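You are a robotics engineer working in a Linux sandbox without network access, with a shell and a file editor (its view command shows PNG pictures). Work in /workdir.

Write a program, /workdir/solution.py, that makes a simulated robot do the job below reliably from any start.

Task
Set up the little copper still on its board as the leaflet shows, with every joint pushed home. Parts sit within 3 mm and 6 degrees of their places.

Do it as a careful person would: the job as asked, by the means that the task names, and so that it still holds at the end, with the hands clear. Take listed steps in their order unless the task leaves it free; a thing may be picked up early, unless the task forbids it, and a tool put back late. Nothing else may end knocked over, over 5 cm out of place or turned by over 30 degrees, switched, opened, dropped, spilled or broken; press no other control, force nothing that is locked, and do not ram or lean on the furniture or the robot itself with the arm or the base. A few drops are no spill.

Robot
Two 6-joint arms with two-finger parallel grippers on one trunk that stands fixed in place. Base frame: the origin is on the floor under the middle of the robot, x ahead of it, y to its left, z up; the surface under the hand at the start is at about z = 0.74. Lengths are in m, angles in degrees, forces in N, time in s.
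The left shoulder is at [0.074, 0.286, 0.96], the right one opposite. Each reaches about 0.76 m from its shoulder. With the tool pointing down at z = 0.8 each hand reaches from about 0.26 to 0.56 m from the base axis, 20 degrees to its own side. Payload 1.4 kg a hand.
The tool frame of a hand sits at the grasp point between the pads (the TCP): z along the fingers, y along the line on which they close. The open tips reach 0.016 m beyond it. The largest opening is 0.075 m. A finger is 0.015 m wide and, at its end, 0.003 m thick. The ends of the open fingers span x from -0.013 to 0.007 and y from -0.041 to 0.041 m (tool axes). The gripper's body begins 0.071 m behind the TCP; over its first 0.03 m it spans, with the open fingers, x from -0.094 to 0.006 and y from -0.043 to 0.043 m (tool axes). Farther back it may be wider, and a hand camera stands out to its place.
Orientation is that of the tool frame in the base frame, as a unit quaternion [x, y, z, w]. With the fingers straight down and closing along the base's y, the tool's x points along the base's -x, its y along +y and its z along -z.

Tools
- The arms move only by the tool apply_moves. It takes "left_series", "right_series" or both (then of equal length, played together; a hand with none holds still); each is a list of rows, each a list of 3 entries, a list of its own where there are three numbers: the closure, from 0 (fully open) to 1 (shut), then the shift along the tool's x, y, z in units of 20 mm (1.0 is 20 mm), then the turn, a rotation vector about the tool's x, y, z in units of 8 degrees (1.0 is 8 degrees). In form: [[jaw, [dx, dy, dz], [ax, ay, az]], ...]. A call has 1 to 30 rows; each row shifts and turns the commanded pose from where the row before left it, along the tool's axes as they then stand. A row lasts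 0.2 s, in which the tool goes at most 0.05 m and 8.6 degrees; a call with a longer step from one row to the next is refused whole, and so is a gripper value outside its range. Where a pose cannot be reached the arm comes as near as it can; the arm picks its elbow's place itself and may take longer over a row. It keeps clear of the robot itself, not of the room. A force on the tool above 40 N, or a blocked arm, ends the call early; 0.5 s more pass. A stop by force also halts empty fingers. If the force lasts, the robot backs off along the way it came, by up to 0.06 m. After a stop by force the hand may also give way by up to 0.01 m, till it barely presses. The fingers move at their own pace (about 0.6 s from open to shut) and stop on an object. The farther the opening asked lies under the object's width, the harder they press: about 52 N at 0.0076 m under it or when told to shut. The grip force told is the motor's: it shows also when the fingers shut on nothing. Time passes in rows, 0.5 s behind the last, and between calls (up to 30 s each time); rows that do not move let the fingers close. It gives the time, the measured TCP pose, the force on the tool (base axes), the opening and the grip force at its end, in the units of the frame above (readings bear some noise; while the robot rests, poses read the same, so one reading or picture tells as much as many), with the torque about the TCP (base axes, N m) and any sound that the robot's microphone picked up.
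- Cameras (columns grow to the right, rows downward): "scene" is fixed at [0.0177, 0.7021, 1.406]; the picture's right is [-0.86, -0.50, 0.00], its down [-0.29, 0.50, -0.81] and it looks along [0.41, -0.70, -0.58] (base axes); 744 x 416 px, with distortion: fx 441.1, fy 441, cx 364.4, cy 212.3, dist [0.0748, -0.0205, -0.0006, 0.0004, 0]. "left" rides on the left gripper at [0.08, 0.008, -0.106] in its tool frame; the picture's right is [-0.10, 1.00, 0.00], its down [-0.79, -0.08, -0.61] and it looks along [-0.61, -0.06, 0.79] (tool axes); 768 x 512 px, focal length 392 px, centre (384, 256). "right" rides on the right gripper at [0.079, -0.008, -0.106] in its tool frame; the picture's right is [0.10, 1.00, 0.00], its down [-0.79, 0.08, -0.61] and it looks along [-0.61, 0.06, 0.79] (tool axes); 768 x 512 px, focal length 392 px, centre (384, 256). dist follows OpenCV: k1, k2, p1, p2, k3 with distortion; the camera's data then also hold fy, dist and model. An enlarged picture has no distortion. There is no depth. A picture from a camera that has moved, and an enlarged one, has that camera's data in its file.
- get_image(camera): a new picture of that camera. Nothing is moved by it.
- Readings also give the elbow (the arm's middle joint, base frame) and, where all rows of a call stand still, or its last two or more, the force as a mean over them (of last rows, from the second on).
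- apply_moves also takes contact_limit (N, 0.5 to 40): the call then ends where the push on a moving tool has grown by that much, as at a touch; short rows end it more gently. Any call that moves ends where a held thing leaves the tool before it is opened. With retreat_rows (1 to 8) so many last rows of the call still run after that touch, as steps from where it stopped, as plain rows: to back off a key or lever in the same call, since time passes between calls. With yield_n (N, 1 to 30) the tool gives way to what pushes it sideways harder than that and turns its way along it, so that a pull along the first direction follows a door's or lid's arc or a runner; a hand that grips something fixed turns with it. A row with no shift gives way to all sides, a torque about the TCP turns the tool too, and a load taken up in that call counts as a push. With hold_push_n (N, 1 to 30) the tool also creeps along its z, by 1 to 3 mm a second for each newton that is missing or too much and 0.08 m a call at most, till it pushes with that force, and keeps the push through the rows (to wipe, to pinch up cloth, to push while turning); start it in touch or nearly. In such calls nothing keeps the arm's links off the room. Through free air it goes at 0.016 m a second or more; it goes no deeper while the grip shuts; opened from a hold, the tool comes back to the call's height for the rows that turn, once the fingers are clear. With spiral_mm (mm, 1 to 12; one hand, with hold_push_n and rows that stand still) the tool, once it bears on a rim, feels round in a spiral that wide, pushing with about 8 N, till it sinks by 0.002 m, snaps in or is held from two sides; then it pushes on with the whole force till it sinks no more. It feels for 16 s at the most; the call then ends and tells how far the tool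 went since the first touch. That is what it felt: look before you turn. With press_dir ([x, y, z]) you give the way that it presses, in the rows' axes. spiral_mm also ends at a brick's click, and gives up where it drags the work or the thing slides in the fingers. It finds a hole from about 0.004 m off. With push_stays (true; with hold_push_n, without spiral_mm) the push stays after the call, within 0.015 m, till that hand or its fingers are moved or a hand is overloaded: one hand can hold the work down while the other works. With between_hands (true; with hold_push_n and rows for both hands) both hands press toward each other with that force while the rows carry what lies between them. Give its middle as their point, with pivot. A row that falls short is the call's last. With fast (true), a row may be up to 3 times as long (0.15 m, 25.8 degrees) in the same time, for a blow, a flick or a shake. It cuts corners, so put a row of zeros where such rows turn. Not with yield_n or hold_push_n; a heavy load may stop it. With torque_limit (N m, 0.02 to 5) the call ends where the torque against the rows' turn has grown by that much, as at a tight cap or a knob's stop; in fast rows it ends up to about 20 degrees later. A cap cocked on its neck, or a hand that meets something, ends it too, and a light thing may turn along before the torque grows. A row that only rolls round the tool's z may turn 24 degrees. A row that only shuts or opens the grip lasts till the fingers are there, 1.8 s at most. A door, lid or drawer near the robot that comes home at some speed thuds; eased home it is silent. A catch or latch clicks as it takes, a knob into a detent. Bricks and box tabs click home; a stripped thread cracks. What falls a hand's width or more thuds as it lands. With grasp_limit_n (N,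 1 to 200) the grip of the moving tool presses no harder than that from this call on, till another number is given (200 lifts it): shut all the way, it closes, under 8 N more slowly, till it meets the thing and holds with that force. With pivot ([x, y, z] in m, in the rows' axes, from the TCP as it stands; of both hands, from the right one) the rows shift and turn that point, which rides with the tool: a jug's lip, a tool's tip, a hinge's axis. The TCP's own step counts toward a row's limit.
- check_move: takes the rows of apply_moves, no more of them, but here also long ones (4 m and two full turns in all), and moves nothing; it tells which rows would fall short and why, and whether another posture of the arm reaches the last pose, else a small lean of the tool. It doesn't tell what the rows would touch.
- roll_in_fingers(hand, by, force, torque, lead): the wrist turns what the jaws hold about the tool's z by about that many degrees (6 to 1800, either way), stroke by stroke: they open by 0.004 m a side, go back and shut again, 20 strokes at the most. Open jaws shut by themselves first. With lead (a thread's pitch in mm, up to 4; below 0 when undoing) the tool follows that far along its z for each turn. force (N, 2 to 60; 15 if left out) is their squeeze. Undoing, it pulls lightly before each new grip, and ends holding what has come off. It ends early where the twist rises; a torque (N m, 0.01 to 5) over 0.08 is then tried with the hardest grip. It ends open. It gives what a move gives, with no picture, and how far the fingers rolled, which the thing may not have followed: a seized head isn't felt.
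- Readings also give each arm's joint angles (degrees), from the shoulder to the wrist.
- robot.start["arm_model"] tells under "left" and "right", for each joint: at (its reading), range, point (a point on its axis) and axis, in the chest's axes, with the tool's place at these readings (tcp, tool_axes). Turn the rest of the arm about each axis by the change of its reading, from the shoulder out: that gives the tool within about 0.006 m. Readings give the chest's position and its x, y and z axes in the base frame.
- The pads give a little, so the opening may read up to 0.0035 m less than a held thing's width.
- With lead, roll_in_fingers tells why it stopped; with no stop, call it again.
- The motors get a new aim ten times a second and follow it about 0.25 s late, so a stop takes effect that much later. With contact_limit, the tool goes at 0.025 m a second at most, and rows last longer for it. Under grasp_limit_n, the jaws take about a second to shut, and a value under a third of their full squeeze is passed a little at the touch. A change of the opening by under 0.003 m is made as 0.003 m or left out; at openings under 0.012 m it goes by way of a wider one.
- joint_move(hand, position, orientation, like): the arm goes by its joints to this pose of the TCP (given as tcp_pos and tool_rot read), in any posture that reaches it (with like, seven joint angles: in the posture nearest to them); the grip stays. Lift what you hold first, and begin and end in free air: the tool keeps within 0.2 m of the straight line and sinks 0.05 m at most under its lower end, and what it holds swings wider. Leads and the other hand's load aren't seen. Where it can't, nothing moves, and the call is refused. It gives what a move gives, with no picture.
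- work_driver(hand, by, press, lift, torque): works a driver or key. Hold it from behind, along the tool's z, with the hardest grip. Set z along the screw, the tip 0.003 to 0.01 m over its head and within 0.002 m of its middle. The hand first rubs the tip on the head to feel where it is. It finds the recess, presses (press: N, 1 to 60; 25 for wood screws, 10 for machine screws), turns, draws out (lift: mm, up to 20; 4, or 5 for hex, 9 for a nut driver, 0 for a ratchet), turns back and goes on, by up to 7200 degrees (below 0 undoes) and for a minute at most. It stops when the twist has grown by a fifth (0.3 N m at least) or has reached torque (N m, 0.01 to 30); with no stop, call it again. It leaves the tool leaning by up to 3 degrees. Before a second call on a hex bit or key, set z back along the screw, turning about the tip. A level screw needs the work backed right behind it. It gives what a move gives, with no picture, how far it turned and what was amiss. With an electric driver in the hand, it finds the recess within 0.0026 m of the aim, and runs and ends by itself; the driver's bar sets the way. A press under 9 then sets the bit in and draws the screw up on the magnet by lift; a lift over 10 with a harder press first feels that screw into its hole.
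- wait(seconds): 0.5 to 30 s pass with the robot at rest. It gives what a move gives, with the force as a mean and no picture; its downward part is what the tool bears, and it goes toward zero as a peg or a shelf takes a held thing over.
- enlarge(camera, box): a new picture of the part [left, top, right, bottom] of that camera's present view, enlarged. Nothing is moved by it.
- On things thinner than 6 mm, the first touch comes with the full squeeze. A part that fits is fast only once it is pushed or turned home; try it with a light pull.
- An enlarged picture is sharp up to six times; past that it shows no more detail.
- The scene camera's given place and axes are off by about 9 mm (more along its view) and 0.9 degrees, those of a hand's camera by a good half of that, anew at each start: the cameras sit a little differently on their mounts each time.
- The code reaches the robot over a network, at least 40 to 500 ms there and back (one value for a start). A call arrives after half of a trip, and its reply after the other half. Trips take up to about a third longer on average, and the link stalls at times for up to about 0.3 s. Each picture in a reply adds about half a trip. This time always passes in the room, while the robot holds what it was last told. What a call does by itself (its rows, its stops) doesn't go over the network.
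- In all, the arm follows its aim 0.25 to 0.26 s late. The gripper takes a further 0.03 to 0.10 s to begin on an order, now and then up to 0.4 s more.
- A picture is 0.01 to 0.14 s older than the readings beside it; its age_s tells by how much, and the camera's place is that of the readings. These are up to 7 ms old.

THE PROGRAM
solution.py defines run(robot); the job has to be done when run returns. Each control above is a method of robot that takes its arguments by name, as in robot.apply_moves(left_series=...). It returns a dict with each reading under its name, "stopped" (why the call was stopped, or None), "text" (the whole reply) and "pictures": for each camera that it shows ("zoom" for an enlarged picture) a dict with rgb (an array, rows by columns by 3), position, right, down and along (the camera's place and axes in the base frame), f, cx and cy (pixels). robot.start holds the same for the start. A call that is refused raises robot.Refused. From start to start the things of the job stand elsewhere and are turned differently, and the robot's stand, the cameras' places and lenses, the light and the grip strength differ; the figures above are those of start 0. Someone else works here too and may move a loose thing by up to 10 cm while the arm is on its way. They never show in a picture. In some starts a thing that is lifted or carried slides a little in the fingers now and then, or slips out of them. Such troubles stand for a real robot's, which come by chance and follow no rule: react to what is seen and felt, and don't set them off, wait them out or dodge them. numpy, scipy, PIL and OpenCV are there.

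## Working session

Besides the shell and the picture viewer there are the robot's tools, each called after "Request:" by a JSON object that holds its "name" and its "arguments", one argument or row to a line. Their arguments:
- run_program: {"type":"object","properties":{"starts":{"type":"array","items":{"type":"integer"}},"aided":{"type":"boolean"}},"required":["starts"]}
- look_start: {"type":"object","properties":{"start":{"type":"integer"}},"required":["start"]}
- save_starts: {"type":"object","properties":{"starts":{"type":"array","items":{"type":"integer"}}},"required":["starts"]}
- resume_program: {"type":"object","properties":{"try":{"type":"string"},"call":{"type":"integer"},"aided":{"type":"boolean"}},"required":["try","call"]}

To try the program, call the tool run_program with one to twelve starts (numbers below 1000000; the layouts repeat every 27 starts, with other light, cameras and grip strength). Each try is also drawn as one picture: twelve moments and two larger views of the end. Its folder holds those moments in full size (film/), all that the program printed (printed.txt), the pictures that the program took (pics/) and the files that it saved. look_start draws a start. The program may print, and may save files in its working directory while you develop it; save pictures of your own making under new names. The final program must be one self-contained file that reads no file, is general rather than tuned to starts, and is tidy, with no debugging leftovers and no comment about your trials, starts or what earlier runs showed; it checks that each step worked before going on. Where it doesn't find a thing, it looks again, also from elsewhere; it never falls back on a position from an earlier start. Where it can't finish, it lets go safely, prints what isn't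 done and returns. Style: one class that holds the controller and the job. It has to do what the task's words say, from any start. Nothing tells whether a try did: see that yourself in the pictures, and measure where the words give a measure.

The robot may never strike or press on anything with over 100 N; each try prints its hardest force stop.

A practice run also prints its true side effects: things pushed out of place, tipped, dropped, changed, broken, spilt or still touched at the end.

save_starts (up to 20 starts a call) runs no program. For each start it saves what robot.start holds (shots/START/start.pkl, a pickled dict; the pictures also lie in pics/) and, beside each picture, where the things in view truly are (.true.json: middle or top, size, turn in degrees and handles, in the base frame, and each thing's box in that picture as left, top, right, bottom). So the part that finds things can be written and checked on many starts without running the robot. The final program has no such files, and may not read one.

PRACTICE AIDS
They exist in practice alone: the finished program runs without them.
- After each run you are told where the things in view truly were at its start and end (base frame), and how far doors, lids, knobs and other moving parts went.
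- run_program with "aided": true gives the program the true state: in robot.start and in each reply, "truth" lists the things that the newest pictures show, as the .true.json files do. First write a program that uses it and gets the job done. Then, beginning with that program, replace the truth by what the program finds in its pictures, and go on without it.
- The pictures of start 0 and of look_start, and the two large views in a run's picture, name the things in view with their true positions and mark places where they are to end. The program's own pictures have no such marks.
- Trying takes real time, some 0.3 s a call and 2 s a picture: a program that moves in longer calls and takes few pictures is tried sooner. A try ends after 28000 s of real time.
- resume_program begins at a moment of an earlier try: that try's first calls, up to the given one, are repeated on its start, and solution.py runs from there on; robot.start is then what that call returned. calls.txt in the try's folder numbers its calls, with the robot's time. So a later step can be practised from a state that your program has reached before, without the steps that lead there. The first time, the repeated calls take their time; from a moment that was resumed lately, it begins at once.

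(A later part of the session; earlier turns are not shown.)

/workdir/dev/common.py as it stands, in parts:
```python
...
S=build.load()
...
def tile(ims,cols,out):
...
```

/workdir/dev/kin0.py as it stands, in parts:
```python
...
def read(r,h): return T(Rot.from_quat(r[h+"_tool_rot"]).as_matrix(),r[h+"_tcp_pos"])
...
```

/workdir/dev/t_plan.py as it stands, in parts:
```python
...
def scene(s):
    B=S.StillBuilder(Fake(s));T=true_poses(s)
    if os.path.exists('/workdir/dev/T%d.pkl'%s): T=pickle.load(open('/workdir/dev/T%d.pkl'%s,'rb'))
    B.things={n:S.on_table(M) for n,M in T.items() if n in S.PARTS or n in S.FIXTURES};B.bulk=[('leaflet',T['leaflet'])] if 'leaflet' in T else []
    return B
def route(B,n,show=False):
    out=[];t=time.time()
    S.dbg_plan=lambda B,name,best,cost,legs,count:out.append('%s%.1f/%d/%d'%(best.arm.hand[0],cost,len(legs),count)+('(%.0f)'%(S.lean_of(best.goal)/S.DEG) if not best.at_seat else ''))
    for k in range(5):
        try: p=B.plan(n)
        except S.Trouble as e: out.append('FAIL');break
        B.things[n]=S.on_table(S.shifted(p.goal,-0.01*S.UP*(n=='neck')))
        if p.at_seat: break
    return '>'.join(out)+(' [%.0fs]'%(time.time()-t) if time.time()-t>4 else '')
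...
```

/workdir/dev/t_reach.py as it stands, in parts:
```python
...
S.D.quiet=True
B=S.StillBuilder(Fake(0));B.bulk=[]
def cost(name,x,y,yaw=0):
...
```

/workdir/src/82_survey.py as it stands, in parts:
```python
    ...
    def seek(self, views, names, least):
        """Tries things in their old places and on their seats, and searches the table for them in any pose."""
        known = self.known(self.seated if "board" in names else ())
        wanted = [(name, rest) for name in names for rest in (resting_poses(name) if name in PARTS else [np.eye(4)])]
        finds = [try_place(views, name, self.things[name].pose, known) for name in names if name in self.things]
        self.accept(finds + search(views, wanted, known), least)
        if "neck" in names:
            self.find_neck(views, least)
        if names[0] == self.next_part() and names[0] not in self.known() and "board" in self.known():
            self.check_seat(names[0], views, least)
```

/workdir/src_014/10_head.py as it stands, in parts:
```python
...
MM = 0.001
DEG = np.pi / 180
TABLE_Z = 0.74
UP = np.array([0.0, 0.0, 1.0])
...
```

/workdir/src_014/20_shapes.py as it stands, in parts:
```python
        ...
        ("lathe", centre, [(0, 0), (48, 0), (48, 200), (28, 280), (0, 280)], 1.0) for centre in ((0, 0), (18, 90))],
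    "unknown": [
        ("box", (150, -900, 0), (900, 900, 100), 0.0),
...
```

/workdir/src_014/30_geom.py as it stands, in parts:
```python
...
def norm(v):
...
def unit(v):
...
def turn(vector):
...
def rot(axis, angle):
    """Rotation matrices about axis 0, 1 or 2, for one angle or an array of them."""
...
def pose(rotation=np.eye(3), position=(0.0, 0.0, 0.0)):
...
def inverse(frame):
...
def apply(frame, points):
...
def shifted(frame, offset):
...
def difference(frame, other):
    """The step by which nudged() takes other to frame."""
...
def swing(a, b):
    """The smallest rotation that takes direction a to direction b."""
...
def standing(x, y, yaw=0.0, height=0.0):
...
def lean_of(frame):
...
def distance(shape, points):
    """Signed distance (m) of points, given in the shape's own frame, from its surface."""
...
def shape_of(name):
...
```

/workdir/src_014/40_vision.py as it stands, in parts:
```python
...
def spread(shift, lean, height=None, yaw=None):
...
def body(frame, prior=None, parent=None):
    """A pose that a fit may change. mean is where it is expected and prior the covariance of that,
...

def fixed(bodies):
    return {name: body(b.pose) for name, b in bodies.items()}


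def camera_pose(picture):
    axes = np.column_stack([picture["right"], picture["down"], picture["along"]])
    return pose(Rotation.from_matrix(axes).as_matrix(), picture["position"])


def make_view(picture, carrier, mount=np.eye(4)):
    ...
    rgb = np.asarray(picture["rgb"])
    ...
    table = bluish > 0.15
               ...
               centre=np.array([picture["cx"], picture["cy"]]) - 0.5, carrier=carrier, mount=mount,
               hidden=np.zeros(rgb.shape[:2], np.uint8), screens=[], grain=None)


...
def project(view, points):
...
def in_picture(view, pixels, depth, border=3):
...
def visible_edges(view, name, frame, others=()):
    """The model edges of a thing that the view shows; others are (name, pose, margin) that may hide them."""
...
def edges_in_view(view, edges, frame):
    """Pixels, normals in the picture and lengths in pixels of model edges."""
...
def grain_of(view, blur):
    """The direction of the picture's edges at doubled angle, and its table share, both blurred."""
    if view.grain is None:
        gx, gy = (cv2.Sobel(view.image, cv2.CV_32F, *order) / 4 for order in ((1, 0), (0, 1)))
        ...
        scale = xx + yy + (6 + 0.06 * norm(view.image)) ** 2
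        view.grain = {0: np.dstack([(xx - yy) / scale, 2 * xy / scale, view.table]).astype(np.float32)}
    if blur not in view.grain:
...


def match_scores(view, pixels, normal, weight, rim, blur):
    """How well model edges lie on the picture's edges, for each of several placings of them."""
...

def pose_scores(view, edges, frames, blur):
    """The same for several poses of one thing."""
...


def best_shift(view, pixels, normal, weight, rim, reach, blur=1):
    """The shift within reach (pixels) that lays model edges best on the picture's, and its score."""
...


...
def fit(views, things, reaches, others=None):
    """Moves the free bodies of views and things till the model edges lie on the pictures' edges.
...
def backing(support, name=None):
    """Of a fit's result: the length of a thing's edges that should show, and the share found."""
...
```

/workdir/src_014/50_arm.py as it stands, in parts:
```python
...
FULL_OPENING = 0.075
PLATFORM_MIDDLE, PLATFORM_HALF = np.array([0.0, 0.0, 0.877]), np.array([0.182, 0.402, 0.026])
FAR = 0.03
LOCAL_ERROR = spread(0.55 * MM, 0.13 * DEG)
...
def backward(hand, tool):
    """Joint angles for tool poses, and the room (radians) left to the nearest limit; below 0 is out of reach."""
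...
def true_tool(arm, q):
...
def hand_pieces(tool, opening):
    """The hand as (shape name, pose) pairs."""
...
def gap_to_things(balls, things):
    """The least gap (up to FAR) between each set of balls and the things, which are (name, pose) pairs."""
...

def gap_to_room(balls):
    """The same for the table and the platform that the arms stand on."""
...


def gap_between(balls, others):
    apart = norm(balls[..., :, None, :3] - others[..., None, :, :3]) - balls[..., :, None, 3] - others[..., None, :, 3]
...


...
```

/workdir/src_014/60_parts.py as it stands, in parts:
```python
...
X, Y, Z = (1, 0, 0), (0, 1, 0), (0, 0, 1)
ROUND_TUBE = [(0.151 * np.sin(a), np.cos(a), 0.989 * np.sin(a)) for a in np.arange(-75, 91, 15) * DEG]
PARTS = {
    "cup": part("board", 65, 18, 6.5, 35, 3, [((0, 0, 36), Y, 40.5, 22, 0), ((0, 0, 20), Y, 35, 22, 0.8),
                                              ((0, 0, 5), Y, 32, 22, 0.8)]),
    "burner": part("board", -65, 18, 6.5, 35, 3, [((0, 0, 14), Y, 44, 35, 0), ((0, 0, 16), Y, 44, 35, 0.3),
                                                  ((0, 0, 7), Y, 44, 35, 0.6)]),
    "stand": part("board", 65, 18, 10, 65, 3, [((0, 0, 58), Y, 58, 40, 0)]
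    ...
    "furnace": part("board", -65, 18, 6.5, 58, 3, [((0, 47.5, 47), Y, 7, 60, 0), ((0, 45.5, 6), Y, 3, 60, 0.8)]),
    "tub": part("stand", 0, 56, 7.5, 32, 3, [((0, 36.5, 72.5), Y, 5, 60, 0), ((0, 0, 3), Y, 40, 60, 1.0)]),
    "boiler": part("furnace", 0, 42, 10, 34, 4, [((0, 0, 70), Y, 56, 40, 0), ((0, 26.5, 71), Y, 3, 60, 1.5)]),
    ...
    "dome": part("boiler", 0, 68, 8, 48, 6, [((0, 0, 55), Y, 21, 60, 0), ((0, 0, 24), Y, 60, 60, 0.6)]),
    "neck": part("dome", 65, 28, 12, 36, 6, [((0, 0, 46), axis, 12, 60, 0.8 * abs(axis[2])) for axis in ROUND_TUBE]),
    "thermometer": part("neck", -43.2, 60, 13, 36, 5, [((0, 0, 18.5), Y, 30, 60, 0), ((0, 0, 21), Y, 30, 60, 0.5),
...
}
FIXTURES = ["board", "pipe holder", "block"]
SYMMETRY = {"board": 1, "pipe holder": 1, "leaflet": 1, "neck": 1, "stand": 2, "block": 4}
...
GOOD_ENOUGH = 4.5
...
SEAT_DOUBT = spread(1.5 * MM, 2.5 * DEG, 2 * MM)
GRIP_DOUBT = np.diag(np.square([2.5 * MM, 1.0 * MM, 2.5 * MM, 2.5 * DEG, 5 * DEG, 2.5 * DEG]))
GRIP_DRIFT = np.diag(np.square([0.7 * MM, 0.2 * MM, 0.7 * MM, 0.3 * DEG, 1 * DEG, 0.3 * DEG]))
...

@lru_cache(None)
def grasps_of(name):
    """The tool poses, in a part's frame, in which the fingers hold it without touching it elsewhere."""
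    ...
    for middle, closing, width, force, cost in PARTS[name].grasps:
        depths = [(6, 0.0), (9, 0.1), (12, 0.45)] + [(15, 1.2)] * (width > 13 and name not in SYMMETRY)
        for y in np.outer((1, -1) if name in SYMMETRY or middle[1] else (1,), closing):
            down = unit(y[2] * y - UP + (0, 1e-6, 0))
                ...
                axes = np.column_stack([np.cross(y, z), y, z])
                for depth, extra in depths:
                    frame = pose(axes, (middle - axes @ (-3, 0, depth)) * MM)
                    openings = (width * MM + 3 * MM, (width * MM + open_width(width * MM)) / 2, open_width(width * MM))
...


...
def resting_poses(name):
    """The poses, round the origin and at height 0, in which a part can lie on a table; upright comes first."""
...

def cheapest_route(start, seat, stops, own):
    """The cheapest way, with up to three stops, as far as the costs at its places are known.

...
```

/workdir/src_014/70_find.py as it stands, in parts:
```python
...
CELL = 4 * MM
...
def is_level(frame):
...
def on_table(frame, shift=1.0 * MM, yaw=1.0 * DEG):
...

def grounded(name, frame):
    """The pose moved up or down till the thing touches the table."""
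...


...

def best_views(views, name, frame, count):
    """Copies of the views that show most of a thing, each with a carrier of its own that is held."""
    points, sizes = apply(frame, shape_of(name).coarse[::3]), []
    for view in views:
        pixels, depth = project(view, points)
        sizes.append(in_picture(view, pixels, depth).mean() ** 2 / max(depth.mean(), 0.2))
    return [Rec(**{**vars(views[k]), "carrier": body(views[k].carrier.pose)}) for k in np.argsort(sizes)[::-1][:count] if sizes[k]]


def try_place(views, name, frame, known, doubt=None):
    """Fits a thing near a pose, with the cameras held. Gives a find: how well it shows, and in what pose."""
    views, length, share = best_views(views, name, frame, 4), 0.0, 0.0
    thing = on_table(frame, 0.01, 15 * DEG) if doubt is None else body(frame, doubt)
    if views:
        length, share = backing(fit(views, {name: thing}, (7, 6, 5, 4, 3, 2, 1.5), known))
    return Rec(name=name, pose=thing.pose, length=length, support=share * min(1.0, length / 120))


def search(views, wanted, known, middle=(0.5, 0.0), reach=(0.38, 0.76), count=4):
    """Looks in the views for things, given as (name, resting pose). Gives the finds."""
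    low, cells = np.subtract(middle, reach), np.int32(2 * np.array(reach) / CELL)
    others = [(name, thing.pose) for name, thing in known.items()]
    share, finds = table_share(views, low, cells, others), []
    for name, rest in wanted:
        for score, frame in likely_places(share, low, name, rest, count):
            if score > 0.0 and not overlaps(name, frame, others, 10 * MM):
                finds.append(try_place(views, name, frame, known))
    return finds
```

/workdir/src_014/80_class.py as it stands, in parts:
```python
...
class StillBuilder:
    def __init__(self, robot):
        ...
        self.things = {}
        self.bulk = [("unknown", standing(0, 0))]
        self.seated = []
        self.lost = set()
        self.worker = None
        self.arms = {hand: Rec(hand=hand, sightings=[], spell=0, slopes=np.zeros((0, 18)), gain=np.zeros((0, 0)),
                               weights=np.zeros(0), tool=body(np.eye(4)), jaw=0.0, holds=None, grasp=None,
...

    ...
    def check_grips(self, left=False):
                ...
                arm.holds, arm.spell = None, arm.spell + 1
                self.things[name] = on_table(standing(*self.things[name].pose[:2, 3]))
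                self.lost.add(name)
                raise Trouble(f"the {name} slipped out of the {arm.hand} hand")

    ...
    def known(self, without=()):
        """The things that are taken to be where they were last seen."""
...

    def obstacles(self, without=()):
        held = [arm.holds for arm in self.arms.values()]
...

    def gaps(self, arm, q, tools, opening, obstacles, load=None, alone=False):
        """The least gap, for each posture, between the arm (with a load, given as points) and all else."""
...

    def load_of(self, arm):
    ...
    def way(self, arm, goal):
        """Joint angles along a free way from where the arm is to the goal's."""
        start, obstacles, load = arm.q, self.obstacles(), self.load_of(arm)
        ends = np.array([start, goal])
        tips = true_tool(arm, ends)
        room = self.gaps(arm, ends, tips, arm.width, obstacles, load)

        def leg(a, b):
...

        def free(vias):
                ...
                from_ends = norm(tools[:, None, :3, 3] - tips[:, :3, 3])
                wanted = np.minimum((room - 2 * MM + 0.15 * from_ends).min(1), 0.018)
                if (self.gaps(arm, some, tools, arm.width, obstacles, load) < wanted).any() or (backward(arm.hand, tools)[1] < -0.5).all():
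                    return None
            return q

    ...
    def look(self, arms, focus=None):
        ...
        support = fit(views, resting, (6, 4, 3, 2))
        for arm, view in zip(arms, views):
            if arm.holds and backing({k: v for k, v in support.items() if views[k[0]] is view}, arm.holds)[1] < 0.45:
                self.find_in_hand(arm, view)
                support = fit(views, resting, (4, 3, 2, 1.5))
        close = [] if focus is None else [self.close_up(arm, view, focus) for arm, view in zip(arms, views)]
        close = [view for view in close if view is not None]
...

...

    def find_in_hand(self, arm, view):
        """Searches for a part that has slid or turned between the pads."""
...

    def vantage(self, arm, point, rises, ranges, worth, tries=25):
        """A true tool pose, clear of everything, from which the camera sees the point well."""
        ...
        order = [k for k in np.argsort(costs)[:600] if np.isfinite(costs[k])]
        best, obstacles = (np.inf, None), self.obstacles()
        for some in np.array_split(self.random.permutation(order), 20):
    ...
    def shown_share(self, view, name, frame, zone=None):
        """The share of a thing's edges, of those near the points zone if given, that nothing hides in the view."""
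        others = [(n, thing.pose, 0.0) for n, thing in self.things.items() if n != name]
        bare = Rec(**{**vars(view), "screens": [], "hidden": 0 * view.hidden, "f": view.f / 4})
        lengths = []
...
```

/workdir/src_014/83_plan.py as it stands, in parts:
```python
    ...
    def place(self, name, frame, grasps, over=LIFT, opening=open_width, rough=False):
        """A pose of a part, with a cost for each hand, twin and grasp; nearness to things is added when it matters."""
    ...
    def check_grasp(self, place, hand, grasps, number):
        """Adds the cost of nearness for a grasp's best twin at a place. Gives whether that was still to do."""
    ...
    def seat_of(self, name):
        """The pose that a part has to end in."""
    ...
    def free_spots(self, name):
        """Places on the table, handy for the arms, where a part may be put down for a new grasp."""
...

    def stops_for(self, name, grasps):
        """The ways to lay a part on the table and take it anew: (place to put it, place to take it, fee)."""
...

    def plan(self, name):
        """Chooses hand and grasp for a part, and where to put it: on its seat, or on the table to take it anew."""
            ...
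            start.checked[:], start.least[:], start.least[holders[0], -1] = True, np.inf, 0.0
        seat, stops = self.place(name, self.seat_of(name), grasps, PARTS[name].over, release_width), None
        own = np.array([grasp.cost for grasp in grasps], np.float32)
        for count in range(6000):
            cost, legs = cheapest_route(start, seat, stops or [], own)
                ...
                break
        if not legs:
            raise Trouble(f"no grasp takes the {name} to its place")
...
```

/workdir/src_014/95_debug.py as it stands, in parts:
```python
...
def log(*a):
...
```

```bash
cd /workdir && cat > /tmp/ed.py <<'E'
import sys
def sub(path,old,new,count=1):
    p='/workdir/src/'+path;s=open(p).read()
    assert s.count(old)>=1,(path,old)
    assert count!=1 or s.count(old)==1,('many',path,old)
    open(p,'w').write(s.replace(old,new))
def between(path,a,b,new):
    p='/workdir/src/'+path;s=open(p).read()
    i=s.index(a);j=s.index(b,i+1) if b else len(s)
    open(p,'w').write(s[:i]+new+s[j:])
E
cp /tmp/ed.py dev/ed.py; cd dev && python3 - <<'E'
from ed import *
sub('20_shapes.py','''    "unknown": [''','''    "platform": [
        ("box", (-162, -435, 54.5), (162, 435, 117.5), 1.0)],
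    "haze": [
        ("lathe", (0, 0), [(0, -300), (130, -300), (130, 85), (0, 85)], 0.0)],
    "unknown": [''')
sub('50_arm.py','''PLATFORM_MIDDLE, PLATFORM_HALF = np.array([0.0, 0.0, 0.877]), np.array([0.182, 0.402, 0.026])
''','')
between('50_arm.py','def gap_to_room','def gap_between','''def gap_to_table(balls):
    return (balls[..., 2] - balls[..., 3]).min(-1) - TABLE_Z


''')
sub('80_class.py','gap_to_room(balls)','gap_to_table(balls)')
sub('83_plan.py','gap_to_room(','gap_to_table(')
sub('60_parts.py','''                                                  ((0, 0, 7), Y, 44, 35, 0.6)]),''','''                                                  ((0, 0, 7), Y, 44, 35, 0.6), ((0, 0, 29.5), Y, 14, 35, 1.6)]),''')
sub('60_parts.py','''[((0, 36.5, 72.5), Y, 5, 60, 0), ((0, 0, 3), Y, 40, 60, 1.0)]),''','''[((0, 36.5, 72.5), Y, 5, 60, 0), ((0, 35.5, 75), Y, 8, 60, 2.5),
                                              ((0, 0, 3), Y, 40, 60, 1.0)]),''')
sub('60_parts.py','''        depths = [(6, 0.0), (9, 0.1), (12, 0.45)] + [(15, 1.2)] * (width > 13 and name not in SYMMETRY)
''','''        pads = PAD_POINTS[:None if width > 13 and name not in SYMMETRY else -1]
''')
sub('60_parts.py','''                for depth, extra in depths:
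                    frame = pose(axes, (middle - axes @ (-3, 0, depth)) * MM)''','''                for point, extra in pads:
                    frame = pose(axes, (middle - axes @ point) * MM)''')
sub('60_parts.py','''FIXTURES =''','''# Where on the pads a grasp's middle may lie, and the cost of that: the nearer to the tips, the sooner it slides out.
PAD_POINTS = [((-7, 0, 0), 0.0), ((-5, 0, 5), 0.2), ((-3.5, 0, 9), 0.4), ((-3, 0, 12), 0.7), ((-2, 0, 15), 1.4)]
FIXTURES =''')
sub('80_class.py','''self.bulk = [("unknown", standing(0, 0))]''','''self.bulk = [("platform", standing(0, 0))]''')
E
cd .. && sed -i "s/B.bulk=\[\]//; s/B=S.StillBuilder(Fake(0));$/B=S.StillBuilder(Fake(0))/" dev/t_reach.py && sed -i "s/B.bulk=\[('leaflet',T\['leaflet'\])\]/B.bulk+=[('leaflet',T['leaflet'])]/" dev/t_plan.py && python3 dev/t_reach.py cup burner stand furnace tub boiler worm sieve dome thermometer
```

```text
cup      0 far  0.2  0.2  0.2  0.5  0.9  2.1  inf | near  4.7  1.5  0.1  2.8  1.7  0.1  2.4  1.0  0.4
burner   0 far  1.1  1.1  1.1  1.3  2.7  6.2  inf | near  4.3  1.5  0.7  2.7  1.7  0.7  2.4  1.7  1.0
stand    0 far  0.2  0.2  0.2  0.3  0.4  1.0  1.3 | near  0.8  0.5  0.1  0.8  0.5  0.1  1.0  0.7  0.3
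stand   45 far  0.7  0.9  1.4  2.5  4.7  4.7  4.9 | near  inf  1.0  0.8  inf  1.1  0.9  inf  1.0  0.8
stand   90 far  5.5  5.3  5.2  5.0  4.9  4.8  4.8 | near  inf  2.2  2.1  inf  2.2  2.1  inf  2.3  2.2
stand  135 far  0.7  0.9  1.4  2.5  4.7  4.7  4.9 | near  inf  1.1  0.9  inf  1.0  0.8  inf  1.0  0.8
furnac   0 far  0.7  0.8  0.8  1.5  inf  inf  inf | near  2.3  0.7  0.9  1.6  0.4  0.2  1.0  0.2  0.2
tub      0 far  0.9  1.0  2.8  3.4  3.7  inf  inf | near  1.5  0.9  1.0  1.0  0.4  0.4  0.7  0.4  0.4
boiler   0 far  1.1  1.1  1.2  1.2  1.3  1.4  1.6 | near  7.1  1.4  0.7  7.0  1.3  0.7  5.4  1.4  1.1
worm     0 far  1.1  1.1  1.1  1.1  1.2  1.2  1.5 | near  4.7  1.3  0.7  3.1  1.5  0.7  2.9  1.2  0.6
sieve    0 far  0.4  0.4  0.5  0.7  1.4  4.0  inf | near  inf  0.9  0.1  4.3  1.1  0.1  3.5  1.0  0.2
dome     0 far  1.0  1.0  1.1  1.3  1.8  1.9  2.6 | near  6.3  1.6  0.7  3.5  1.3  0.7  3.1  1.4  0.9
thermo   0 far  2.6  2.7  2.8  3.0  3.1  5.2  inf | near  4.8  2.3  1.8  2.7  2.5  1.8  2.3  2.3  1.9
```

```bash
cd /workdir/dev && python3 - <<'E'
from ed import *
sub('60_parts.py','[((-7, 0, 0), 0.0), ((-5, 0, 5), 0.2), ((-3.5, 0, 9), 0.4), ((-3, 0, 12), 0.7), ((-2, 0, 15), 1.4)]','[((-6, 0, 0), 0.0), ((-3, 0, 6), 0.25), ((-3, 0, 9), 0.4), ((-3, 0, 12), 0.7), ((-3, 0, 15), 1.4)]')
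E
cd .. && python3 dev/t_reach.py stand furnace; cat > dev/t_rest.py <<'E'
from t_plan import *
for s in map(int,sys.argv[1:]):
    B=scene(s)
    for n in S.PARTS:
        out=[];spots=B.free_spots(n);rng=np.random.default_rng(s)
        for rest in S.resting_poses(n)[1:] if n!='neck' else S.resting_poses(n):
            spot=spots[rng.integers(len(spots))];B.things[n]=S.on_table(S.standing(*spot[:2],rng.uniform(0,6.28))@rest)
            out.append('[%.0f] '%(S.lean_of(rest)/S.DEG)+route(B,n))
        print(s,n,' ; '.join(out),flush=True)
        B.things[n]=S.on_table(B.seat_of(n))
E
(timeout 550 python3 dev/t_rest.py 0 > /tmp/a.txt & timeout 550 python3 dev/t_rest.py 3 > /tmp/b.txt; wait); cat /tmp/a.txt /tmp/b.txt
```

```text
stand    0 far  0.2  0.2  0.2  0.3  0.4  1.0  1.4 | near  0.8  0.4  0.1  0.8  0.4  0.1  1.0  0.5  0.3
stand   45 far  0.7  0.9  1.5  2.6  4.8  4.8  4.9 | near  inf  1.0  0.7  inf  1.2  0.9  inf  1.1  0.8
stand   90 far  1.9  2.2  5.0  4.8  4.7  4.7  4.7 | near  inf  2.2  2.1  inf  2.2  2.1  inf  2.3  2.2
stand  135 far  0.7  0.9  1.5  2.6  4.8  4.8  4.9 | near  inf  1.2  0.9  inf  1.0  0.7  inf  1.1  0.8
furnac   0 far  0.6  0.6  0.7  0.8  1.8  inf  inf | near  2.3  0.7  0.9  1.6  0.4  0.2  0.9  0.2  0.2
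0 cup [84] l3.4/1/78 ; [180] l9.9/2/572(84)>l0.9/1/31 [7s]
0 burner [90] r3.8/1/160 ; [140] r7.9/2/947(90)>l2.9/1/410 [15s] ; [180] r11.3/2/1415(90)>l3.0/1/248 [23s]
0 stand [180] l8.6/2/375(90)>r2.6/1/150 [10s] ; [90] r6.1/2/77(90)>r1.7/1/34 ; [90] l9.3/2/1151(90)>r1.7/1/56 [12s]
0 furnace [85] r3.2/1/112 ; [180] r9.3/2/232(85)>r1.7/1/75 [4s]
0 tub [88] r3.2/1/39 ; [180] r13.3/2/119(88)>l2.8/1/30
0 boiler [74] r2.5/1/156 ; [125] r8.0/2/289(74)>r1.9/1/86 [4s] ; [180] FAIL
0 worm [90] l7.2/2/1004(90)>l1.6/1/51 [9s] ; [180] r7.7/2/329(90)>r1.7/1/102 [6s]
0 sieve [121] l9.3/2/352(121)>r3.3/1/63 [6s] ; [180] r9.4/2/339(121)>r3.3/1/63 [5s]
0 dome [57] l1.8/1/171 ; [122] r6.3/1/247 ; [180] r7.2/2/107(122)>l2.2/1/35
0 neck [90] l6.6/1/17 ; [90] FAIL
0 thermometer [47] l1.7/1/262 ; [180] FAIL
3 cup [84] l1.7/1/95 ; [180] l8.6/2/339(84)>l1.3/1/50 [5s]
3 burner [90] r3.3/1/257 ; [140] r7.7/2/747(90)>r2.4/1/342 [14s] ; [180] r8.5/2/861(90)>r3.1/1/360 [15s]
3 stand [180] l7.8/2/215(90)>r2.0/1/56 [6s] ; [90] r2.9/1/80 ; [90] l9.3/2/1015(90)>r2.2/1/92 [11s]
3 furnace [85] l1.9/1/71 ; [180] r9.5/2/190(85)>r1.8/1/60
3 tub [88] l4.4/1/183 ; [180] r11.6/2/42(88)>l2.5/1/17
3 boiler [74] l2.1/1/108 ; [125] FAIL ; [180] FAIL
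3 worm [90] l7.3/2/1043(90)>l1.6/1/61 [9s] ; [180] r7.7/2/484(90)>r1.7/1/100 [8s]
3 sieve [121] l8.8/2/326(121)>l2.7/1/57 [5s] ; [180] r8.7/2/267(121)>l2.9/1/62 [5s]
3 dome [57] l1.9/1/166 ; [122] r6.7/1/255 ; [180] l7.5/2/147(122)>l2.0/1/30
3 neck [90] l6.2/1/18 [4s] ; [90] FAIL
3 thermometer [47] l1.5/1/160 ; [180] FAIL
```

```bash
cd /workdir/dev && python3 - <<'E'
from ed import *
between('60_parts.py','@lru_cache(None)\ndef resting_poses','def cheapest_route','''def lying_on(name, down):
    """The pose, round the origin and at height 0, in which a direction of a part points down."""
    shape = shape_of(name)
    frame = pose(swing(unit(np.array(down, float)), -UP) if down[2] < 0.9999 else rot(0, np.pi))
    return shifted(frame, -np.r_[apply(frame, shape.middle[None])[0, :2], apply(frame, shape.skin)[:, 2].min()])


@lru_cache(None)
def rests_of(name):
    """The ways in which a part can lie on a table, upright first: its pose, and poses from which it tips over into that."""
    shape = shape_of(name)
    if name == "stand":
        downs = [[-UP], [UP], [X], [Y]]
    elif name == "neck":
        downs = [[(0, side, 0), (0, 0.5 * side, -1), (0, 0.5 * side, 1)] for side in (1, -1)]
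    else:
        grid = np.mgrid[1:60:2, 0:1, 0:90].reshape(3, -1).T * MM
        mass = np.average(grid[:, 2], weights=grid[:, 0] * (distance(shape, grid) < 0.5 * MM))
        around = -rot(1, np.arange(181) * DEG)[:, :, 2]
        height = ((shape.skin - mass * UP) @ around.T).max(0)
        hollows = [k for k in range(25, 181) if k == k - 5 + height[k - 5:k + 6].argmin()]
        downs = [[-UP]] + [[around[k], around[k + int(0.6 * height[k:end + 1].argmax())]] for k, end in zip(hollows, hollows[1:] + [180])]
    return [Rec(pose=lying_on(name, rest), tipped=[lying_on(name, down) for down in tipped]) for rest, *tipped in downs]


''')
sub('82_survey.py','(resting_poses(name) if name in PARTS else [np.eye(4)])','([rest.pose for rest in rests_of(name)] if name in PARTS else [np.eye(4)])')
between('83_plan.py','    def stops_for','    def plan','''    def stops_for(self, name, grasps, tipping):
        """The ways to lay a part on the table, or to let it tip over there, and take it anew: (put, take, fee)."""
        stops = []
        for spot in self.free_spots(name):
            for rest in rests_of(name):
                for yaw in np.arange(0, 1 if is_level(rest.pose) and name not in SYMMETRY else 360, 45) * DEG:
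                    frame = standing(*spot[:2], yaw)
                    take = self.place(name, frame @ rest.pose, grasps, rough=True)
                    stops.append((take, take, 2.0 if is_level(rest.pose) else 3.5))
                    stops += [(self.place(name, frame @ tipped, grasps, rough=True), take, 5.0) for tipped in rest.tipped if tipping]
        return stops

''')
sub('83_plan.py','''seat, stops = self.place(name, self.seat_of(name), grasps, PARTS[name].over, release_width), None''','''seat = self.place(name, self.seat_of(name), grasps, PARTS[name].over, release_width)''')
between('83_plan.py','        for count in range(6000):','        if not legs:','''        for level, enough in enumerate((GOOD_ENOUGH, 3 * GOOD_ENOUGH, 1e3)):
            stops = self.stops_for(name, grasps, level > 1) if level else []
            for count in range(5000):
                cost, legs = cheapest_route(start, seat, stops, own)
                if cost > enough or not any([self.check_grasp(place, hand, grasps, number)
                                             for hand, number, *places in legs for place in places]):
                    break
            if cost <= enough:
                break
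''')
E
cd .. && sed -i 's/for rest in S.resting_poses(n)\[1:\] if n!=.neck. else S.resting_poses(n):/for rest in [r.pose for r in S.rests_of(n)[n!="neck":] if n in ("boiler","neck","thermometer","dome","sieve")]:/' dev/t_rest.py && sed -i "s/        B.things\[n\]=S.on_table(S.shifted(p.goal.*/        B.things[n]=S.on_table(p.goal if p.at_seat else settled(n,p.goal))/" dev/t_plan.py && python3 - <<'E'
p='/workdir/dev/t_plan.py';s=open(p).read()
s=s.replace("def route(","""def settled(n,g):
    for r in S.rests_of(n):
        for t in r.tipped:
            if n=='neck' and S.norm(t[2,:3]-g[2,:3])<.02: return g@S.inverse(t)@r.pose
            if n!='neck' and abs(t[2,2]-g[2,2])<.005:
                yaw=np.arctan2(g[1,2],g[0,2])-np.arctan2(t[1,2],t[0,2]);m=S.apply(g,S.shape_of(n).middle[None])[0];return S.standing(*m[:2],yaw)@r.pose
    return g
def route(""");open(p,'w').write(s)
E
python3 - <<'E'
import sys;sys.path.insert(0,'/workdir/dev')
from common import *
for n in S.PARTS: print(n,[(round(S.lean_of(r.pose)/S.DEG),[round(S.lean_of(t)/S.DEG) for t in r.tipped]) for r in S.rests_of(n)],len(S.grasps_of(n)))
E
(timeout 500 python3 dev/t_rest.py 0 > /tmp/a.txt & timeout 500 python3 dev/t_rest.py 3 > /tmp/b.txt; wait); grep "\[" /tmp/a.txt /tmp/b.txt -h
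```

```text
cup [(0, []), (84, [116]), (180, [180])] 987
burner [(0, []), (90, [100]), (140, [159]), (180, [180])] 1110
stand [(0, []), (180, []), (90, []), (90, [])] 2130
furnace [(0, []), (85, [102]), (180, [180])] 148
tub [(0, []), (88, [118]), (180, [180])] 173
boiler [(0, []), (74, [82]), (125, [138]), (180, [180])] 101
worm [(0, []), (90, [136]), (180, [180])] 481
sieve [(0, []), (121, [146]), (180, [180])] 557
dome [(0, []), (122, [146]), (180, [180])] 423
neck [(90, [27, 180]), (90, [27, 180])] 1751
thermometer [(0, []), (47, [62]), (90, [103]), (180, [180])] 737
0 boiler [74] r2.5/1/156 ; [125] r8.0/2/288(74)>r1.9/1/86 [5s] ; [180] FAIL
0 sieve [121] l9.3/2/319(121)>r3.3/1/63 [6s] ; [180] r9.4/2/338(121)>r3.3/1/63 [5s]
0 dome [122] l7.4/2/123(122)>l1.8/1/24 ; [180] r7.3/2/109(122)>l2.2/1/35
0 neck [90] l6.6/1/14 ; [90] FAIL
0 thermometer [47] l1.7/1/262 ; [90] r2.1/1/64 ; [180] r10.0/2/191(90)>r1.3/1/32
3 boiler [74] l2.1/1/108 ; [125] FAIL ; [180] FAIL
3 sieve [121] l8.8/2/277(121)>l2.7/1/57 [6s] ; [180] r8.7/2/266(121)>l2.9/1/62 [5s]
3 dome [122] l7.2/2/92(122)>l1.7/1/18 ; [180] r7.2/2/83(122)>l1.9/1/28
3 neck [90] l6.2/1/11 ; [90] FAIL
3 thermometer [47] l1.5/1/160 ; [90] r1.7/1/156 ; [180] l9.3/2/300(90)>l1.3/1/36 [5s]
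```

```bash
cd /workdir/dev && python3 - <<'E'
from ed import *
sub('60_parts.py','''    shape = shape_of(name)
    frame = pose(swing(unit(np.array(down, float)), -UP) if''','''    shape, down = shape_of(name), unit(np.array(down, float))
    frame = pose(swing(down, -UP) if''')
sub('60_parts.py','''        downs = [[-UP]] + [[around[k], around[k + int(0.6 * height[k:end + 1].argmax())]] for k, end in zip(hollows, hollows[1:] + [180])]
''','''        slopes = [k + int(0.6 * height[k:end + 1].argmax()) for k, end in zip(hollows, hollows[1:] + [180])]
        downs = [[-UP]] + [around[sorted({k, slope})] for k, slope in zip(hollows, slopes)]
''')
E
cd .. && cat > dev/t_neck.py <<'E'
from t_plan import *
for s in map(int,sys.argv[1:]):
    B=scene(s)
    for n in S.PARTS:
        if n=='neck': break
        B.things[n]=S.on_table(B.seat_of(n))
    out=[route(B,n)];spots=B.free_spots(n);rng=np.random.default_rng(s)
    for rest in S.rests_of(n):
        spot=spots[rng.integers(len(spots))];B.things[n]=S.on_table(S.standing(*spot[:2],rng.uniform(0,6.28))@rest.pose)
        out.append(route(B,n))
    print(s,' ; '.join(out),flush=True)
E
(timeout 550 python3 dev/t_neck.py 0 2 11 12 > /tmp/a.txt & timeout 550 python3 dev/t_neck.py 3 16 19 6 > /tmp/b.txt; wait); cat /tmp/a.txt /tmp/b.txt
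```

```text
0 r0.6/1/10 ; l6.6/1/14 ; FAIL
2 r11.8/2/139(27)>l6.1/1/13 [4s] ; l31.1/2/51(90)>r22.7/1/35 ; l6.8/1/10
11 r14.6/2/82(27)>l8.5/1/6 ; FAIL ; l8.5/1/6
12 r12.1/2/164(27)>l6.4/1/11 [4s] ; r13.2/1/52 ; r13.9/2/105(90)>l6.0/1/4
3 r0.7/1/10 ; l6.2/1/11 ; FAIL
16 r12.2/2/168(27)>r6.3/1/4 ; r6.3/1/4 ; r17.0/2/61(27)>l6.3/1/4
19 r12.0/2/126(27)>l6.0/1/4 ; FAIL ; l7.5/1/5
6 r1.0/1/14 ; FAIL ; r6.4/1/6
```

```bash
cd /workdir/dev && python3 - <<'E'
from ed import *
sub('60_parts.py','''[[(0, side, 0), (0, 0.5 * side, -1), (0, 0.5 * side, 1)] for side in (1, -1)]''','''[[(0, side, 0), (0, side, -1), (1, 0.4 * side, 0), (-1, 0.4 * side, 0)] for side in (1, -1)]''')
E
cd ..; (timeout 550 python3 dev/t_neck.py 0 2 11 12 > /tmp/a.txt & timeout 550 python3 dev/t_neck.py 3 16 19 6 > /tmp/b.txt; wait); cat /tmp/a.txt /tmp/b.txt
```

```text
0 r0.6/1/10 [4s] ; l6.6/1/14 ; FAIL
2 r12.4/2/177(45)>l6.1/1/11 [5s] ; l31.1/2/108(90)>r22.7/1/83 [8s] ; l6.8/1/10
11 r15.4/2/107(45)>l8.5/1/6 [4s] ; FAIL ; l8.5/1/6
12 r12.4/2/172(90)>r6.5/1/3 [5s] ; r13.2/1/52 ; r13.9/2/111(90)>l6.0/1/4 [5s]
3 r0.7/1/10 [4s] ; l6.2/1/11 ; FAIL
16 r12.4/2/244(90)>r6.2/1/3 [7s] ; r6.3/1/4 ; r14.4/2/35(90)>l6.4/1/4
19 r12.1/2/123(90)>l6.3/1/10 [5s] ; FAIL ; l7.5/1/5
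6 r1.0/1/14 ; FAIL [5s] ; r6.4/1/6
```

```bash
cd /workdir && cp -r src src_bak2 && cd dev && python3 - <<'E'
from ed import *
# ---------------- parts
between('60_parts.py','def lying_on','def cheapest_route','''@lru_cache(None)
def resting_poses(name):
    """The poses, round the origin and at height 0, in which a part can lie on a table; upright comes first."""
    shape = shape_of(name)
    downs = {"stand": [-UP, UP, X, Y], "neck": [Y, np.negative(Y)]}.get(name, [-UP])
    if name in PARTS and name not in SYMMETRY:
        grid = np.mgrid[1:60:2, 0:1, 0:90].reshape(3, -1).T * MM
        mass = np.average(grid[:, 2], weights=grid[:, 0] * (distance(shape, grid) < 0.5 * MM))
        around = -rot(1, np.arange(20, 181) * DEG)[:, :, 2]
        height = ((shape.skin - mass * UP) @ around.T).max(0)
        downs = downs + [around[k] for k in range(5, len(around)) if k == k - 5 + height[k - 5:k + 6].argmin()]
    frames = [pose(swing(np.array(down), -UP) if down[2] < 0.9999 else rot(0, np.pi)) for down in downs]
    return [shifted(f, -np.r_[apply(f, shape.middle[None])[0, :2], apply(f, shape.skin)[:, 2].min()]) for f in frames]


@lru_cache(None)
def attitudes(name):
    """All the ways, some 15 degrees apart, in which a fallen part may be turned, as poses with its middle at the origin."""
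    if name in SYMMETRY:
        leans = [np.eye(3)] + [rest[:3, :3] for rest in resting_poses(name)]
        turns = [rot(2, yaw) @ lean for lean in leans for yaw in np.arange(0, 360, 10) * DEG]
    else:
        turns = [rot(2, yaw) @ rot(1, lean) for lean in np.arange(0, 181, 15) * DEG
                 for yaw in np.linspace(0, 2 * np.pi, 1 + int(23 * np.sin(lean)), endpoint=False)]
    return pose(turns) @ pose(position=-shape_of(name).middle)


''')
sub('60_parts.py','''[((0, 0, 46), axis, 12, 60, 0.8 * abs(axis[2])) for axis in ROUND_TUBE]),''','''[((x, 0, 46 - 0.153 * x), axis, 12, 60, 0.8 * (abs(axis[2]) + (x != 0)))
                                         for x in (0, -22, 36) for axis in ROUND_TUBE]),''')
sub('60_parts.py','np.arange(-75, 91, 15)','np.arange(-72, 91, 18)')
sub('60_parts.py','''GRIP_DOUBT =''','''LOOSE_DOUBT = spread(5 * MM, 12 * DEG)
GRIP_DOUBT =''')
# ---------------- vision
between('40_vision.py','def pose_scores','def best_shift','''def shift_scores(view, name, frame, shifts, blur):
    """The same for a thing at a pose moved by each of the shifts."""
    middle = shifted(frame, shifts.mean(0))
    edges = visible_edges(altered(view, hidden=0 * view.hidden, screens=[]), name, middle)
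    if len(edges.index) < 10:
        return 0.0
    some = slice(None, None, max(1, len(edges.index) // 120))
    pixels, _ = project(view, apply(frame, edges.points[some]) + shifts[:, None])
    normal = edges_in_view(view, edges, middle)[1]
    return match_scores(view, pixels, normal[some], (edges.lengths * edges.trust)[some], edges.rim[some], blur)


''')
between('40_vision.py','def fixed(bodies)','def camera_pose','''def altered(record, **changes):
    return Rec(**{**vars(record), **changes})


''')
sub('40_vision.py','screens=[], grain=None)','screens=[], slack=None, grain={})')
sub('40_vision.py','''    if view.grain is None:''','''    if not view.grain:''')
sub('40_vision.py','''view.grain = {0: np.dstack([(xx - yy) / scale, 2 * xy / scale, view.table]).astype(np.float32)}''','''view.grain[0] = np.dstack([(xx - yy) / scale, 2 * xy / scale, view.table]).astype(np.float32)''')
# ---------------- find
between('70_find.py','def best_views','def search','''def best_views(views, name, frame, count):
    """The views that show most of a thing."""
    points, sizes = apply(frame, shape_of(name).coarse[::3]), []
    for view in views:
        pixels, depth = project(view, points)
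        sizes.append(in_picture(view, pixels, depth).mean() ** 2 / max(depth.mean(), 0.2))
    return [views[k] for k in np.argsort(sizes)[::-1][:count] if sizes[k]]


def try_place(views, name, frame, known, doubt=None, count=4):
    """Fits a thing near a pose; the cameras give by no more than their slack. Gives a find: its pose and how well it shows."""
    views = [altered(view, carrier=body(view.carrier.pose, view.slack)) for view in best_views(views, name, frame, count)]
    thing = on_table(frame, 0.01, 15 * DEG) if doubt is None else body(frame, doubt)
    length, share = backing(fit(views, {name: thing}, (7, 6, 5, 4, 3, 2, 1.5), known) if views else {})
    return Rec(name=name, pose=thing.pose, doubt=doubt, length=length, support=share * min(1.0, length / 120))


def best_of(finds):
    """The find that shows best; one that shows little of the thing counts for less."""
    return max(finds, key=lambda find: find.support * find.length ** 0.15)


def hunt(views, name, frames, shifts, count, costs=0.0):
    """Of the poses that the frames take when each is moved by its row of shifts: the few unlike ones that fit best."""
    scores = np.array([sum((shift_scores(view, name, frame, row, 2) for view in views), 0 * row[:, 0])
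                       for frame, row in zip(frames, shifts)]) / max(len(views), 1) - costs
    shape, found = shape_of(name), []
    marks = apply(frames, shape.middle + np.outer((-1, 1), shape.radius * unit(UP + (name in SYMMETRY))))
    marks = marks[:, None] + shifts[:, :, None]
    for _ in range(count):
        best = np.unravel_index(scores.argmax(), scores.shape)
        found.append(shifted(frames[best[0]], shifts[best]))
        scores[norm(marks - marks[best]).max(-1) < min(0.25 * shape.radius, 8 * MM)] = -9
    return found


def hunt_fallen(views, name, middle, reach, known):
    """Finds of a part that lies, turned any way, on the table or on the known things within reach of a point."""
    steps, half = int(reach / CELL), int((reach + shape_of(name).radius) / CELL) + 2
    cells = np.moveaxis(np.mgrid[-half:half + 1, -half:half + 1, 0:55], 0, -1) * CELL + (*middle[:2], TABLE_Z)
    balls = np.pad(cells, [(0, 0)] * 3 + [(0, 1)])[..., None, :]
    solid = gap_to_things(balls, [(other, thing.pose) for other, thing in known.items()]) < CELL / 2
    relief = np.float32(np.where(solid, cells[..., 2], TABLE_Z).max(-1))
    grid = np.mgrid[-steps:steps + 1, -steps:steps + 1].reshape(2, -1).T
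    reliefs = [relief] + [cv2.erode(relief, np.ones((3, 3)))] * bool(np.ptp(relief))
    shifts = []
    for points in apply(attitudes(name), shape_of(name).coarse):
        x, y = np.moveaxis(grid[:, None] + np.int32(np.round(points[:, :2] / CELL)) + half, -1, 0)
        shifts.append(np.vstack([np.c_[middle[:2] + CELL * grid, (ground[x, y] - points[:, 2]).max(1)] for ground in reliefs]))
    frames = hunt(best_views(views, name, pose(position=middle), 3), name, attitudes(name), np.array(shifts), 6 + steps)
    return [try_place(views, name, frame, known, LOOSE_DOUBT) for frame in frames]


''')
sub('70_find.py','''def grounded(''','''def middle_of(name, frame):
    return apply(frame, shape_of(name).middle[None])[..., 0, :]


def grounded(''')
# ---------------- class
sub('80_class.py','''        self.worker = None
''','''        self.searching = True
        self.worker = None
''')
sub('80_class.py','''                self.things[name] = on_table(standing(*self.things[name].pose[:2, 3]))
                self.lost.add(name)
''','''                self.lose(name)
''')
between('80_class.py','    def obstacles(self','    def gaps(','''    def lose(self, name):
        """Notes that a thing is not where it was; its last pose is kept as the place to search round."""
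        self.lost.add(name)
        self.seated = [other for other in self.seated if other != name]

    def obstacles(self, without=()):
        held = [arm.holds for arm in self.arms.values()]
        return self.bulk + [(name, thing.pose) for name, thing in self.known([*without, *held]).items()]

    def around(self, arm):
        """The obstacles, with the other hand and what it holds among them."""
        other = self.other(arm)
        held = [(other.holds, self.things[other.holds].pose)] if other.holds else []
        return self.obstacles() + hand_pieces(other.tool.pose, other.width) + held

    def hazards(self):
        """The spaces in which things may lie unseen."""
        zones = [("haze", pose(position=self.things[name].pose[:3, 3])) for name in self.lost]
        return zones + [("unknown", standing(0, 0))] * self.searching

''')
sub('80_class.py','''        start, obstacles, load = arm.q, self.obstacles(), self.load_of(arm)
        ends = np.array([start, goal])
        tips = true_tool(arm, ends)
        room = self.gaps(arm, ends, tips, arm.width, obstacles, load)
''','''        start, load = arm.q, self.load_of(arm)
        ends = np.array([start, goal])
        tips = true_tool(arm, ends)
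        groups = [(things, self.gaps(arm, ends, tips, arm.width, things, load)) for things in (self.obstacles(), self.hazards()) if things]
''')
sub('80_class.py','''                wanted = np.minimum((room - 2 * MM + 0.15 * from_ends).min(1), 0.018)
                if (self.gaps(arm, some, tools, arm.width, obstacles, load) < wanted).any() or (backward(arm.hand, tools)[1] < -0.5).all():
                    return None
''','''                for things, room in groups:
                    wanted = np.minimum((room - 2 * MM + 0.15 * from_ends).min(1), 0.018)
                    if (self.gaps(arm, some, tools, arm.width, things, load) < wanted).any():
                        return None
''')
sub('80_class.py','''        for arm, view in zip(arms, views):
            if arm.holds and backing({k: v for k, v in support.items() if views[k[0]] is view}, arm.holds)[1] < 0.45:
                self.find_in_hand(arm, view)
                support = fit(views, resting, (4, 3, 2, 1.5))
''','''        for arm in arms:
            if arm.holds and backing(support, arm.holds)[1] < 0.6:
                self.find_in_hand(arm, views)
                fit(views, resting, (4, 3, 2, 1.5))
''')
sub('80_class.py','''                    self.lost.add(name)
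                    thing.pose = thing.mean.copy()''','''                    self.lose(name)
                    thing.pose = thing.mean.copy()''')
between('80_class.py','    def find_in_hand','    def vantage','''    def find_in_hand(self, arm, views):
        """Searches for a part that may have slid or turned between the pads."""
        name, thing, tool = arm.holds, self.things[arm.holds], arm.tool.pose
        pivot = pose(position=apply(thing.mean, arm.grasp.middle[None])[0])
        turns = np.mgrid[-12:13:12, -48:49:8, 0:1].reshape(3, -1).T * DEG
        slides = np.mgrid[-16:17:2, 0:1, -8:19:2].reshape(3, -1).T * MM
        frames = tool @ pivot @ pose(turn(turns)) @ inverse(pivot) @ thing.mean
        shifts = np.tile(slides @ tool[:3, :3].T, (len(turns), 1, 1))
        axes, others = np.kron(np.eye(2), tool[:3, :3]), self.known([name])
        finds = [try_place(views, name, frame, others, axes @ GRIP_DOUBT @ axes.T)
                 for frame in [thing.pose] + hunt(views, name, frames, shifts, 8, 0.1 * norm(turns)[:, None] + 2 * norm(slides))]
        best = best_of(finds)
        log("in hand", name, " ".join("%.2f/%.0f" % (f.support, f.length) for f in finds), difference(inverse(tool) @ best.pose, thing.mean) * np.repeat((1000, 1 / DEG), 3))  #DBG
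        if best.support > max(finds[0].support + 0.05, 0.4):
            thing.pose, thing.mean, thing.prior = best.pose, inverse(tool) @ best.pose, GRIP_DOUBT

''')
sub('80_class.py','best, obstacles = (np.inf, None), self.obstacles()','best, obstacles = (np.inf, None), self.obstacles() + self.hazards()')
sub('80_class.py','''for n, thing in self.things.items() if n != name]
        bare = Rec(**{**vars(view), "screens": [], "hidden": 0 * view.hidden, "f": view.f / 4})''','''for n, thing in self.known([name]).items()]
        bare = altered(view, screens=[], hidden=0 * view.hidden, f=view.f / 4)''')
E
grep -n "fixed(\|pose_scores\|Rec(\*\*" ../src/*.py
```

```text
../src/40_vision.py:17:    return Rec(**{**vars(record), **changes})
../src/82_survey.py:62:            trial = Rec(views=[Rec(**{**vars(view), "carrier": body(view.carrier.pose, view.carrier.prior)}) for view in views],
../src/82_survey.py:137:        return in_picture(Rec(**{**vars(view), "hidden": hidden}), pixels, depth) * np.minimum(0.35 / abs(depth), 1)
../src/83_plan.py:94:            grasps = grasps + [Rec(**{**vars(arms[holders[0]].grasp), "frame": inverse(thing.mean)})]
```

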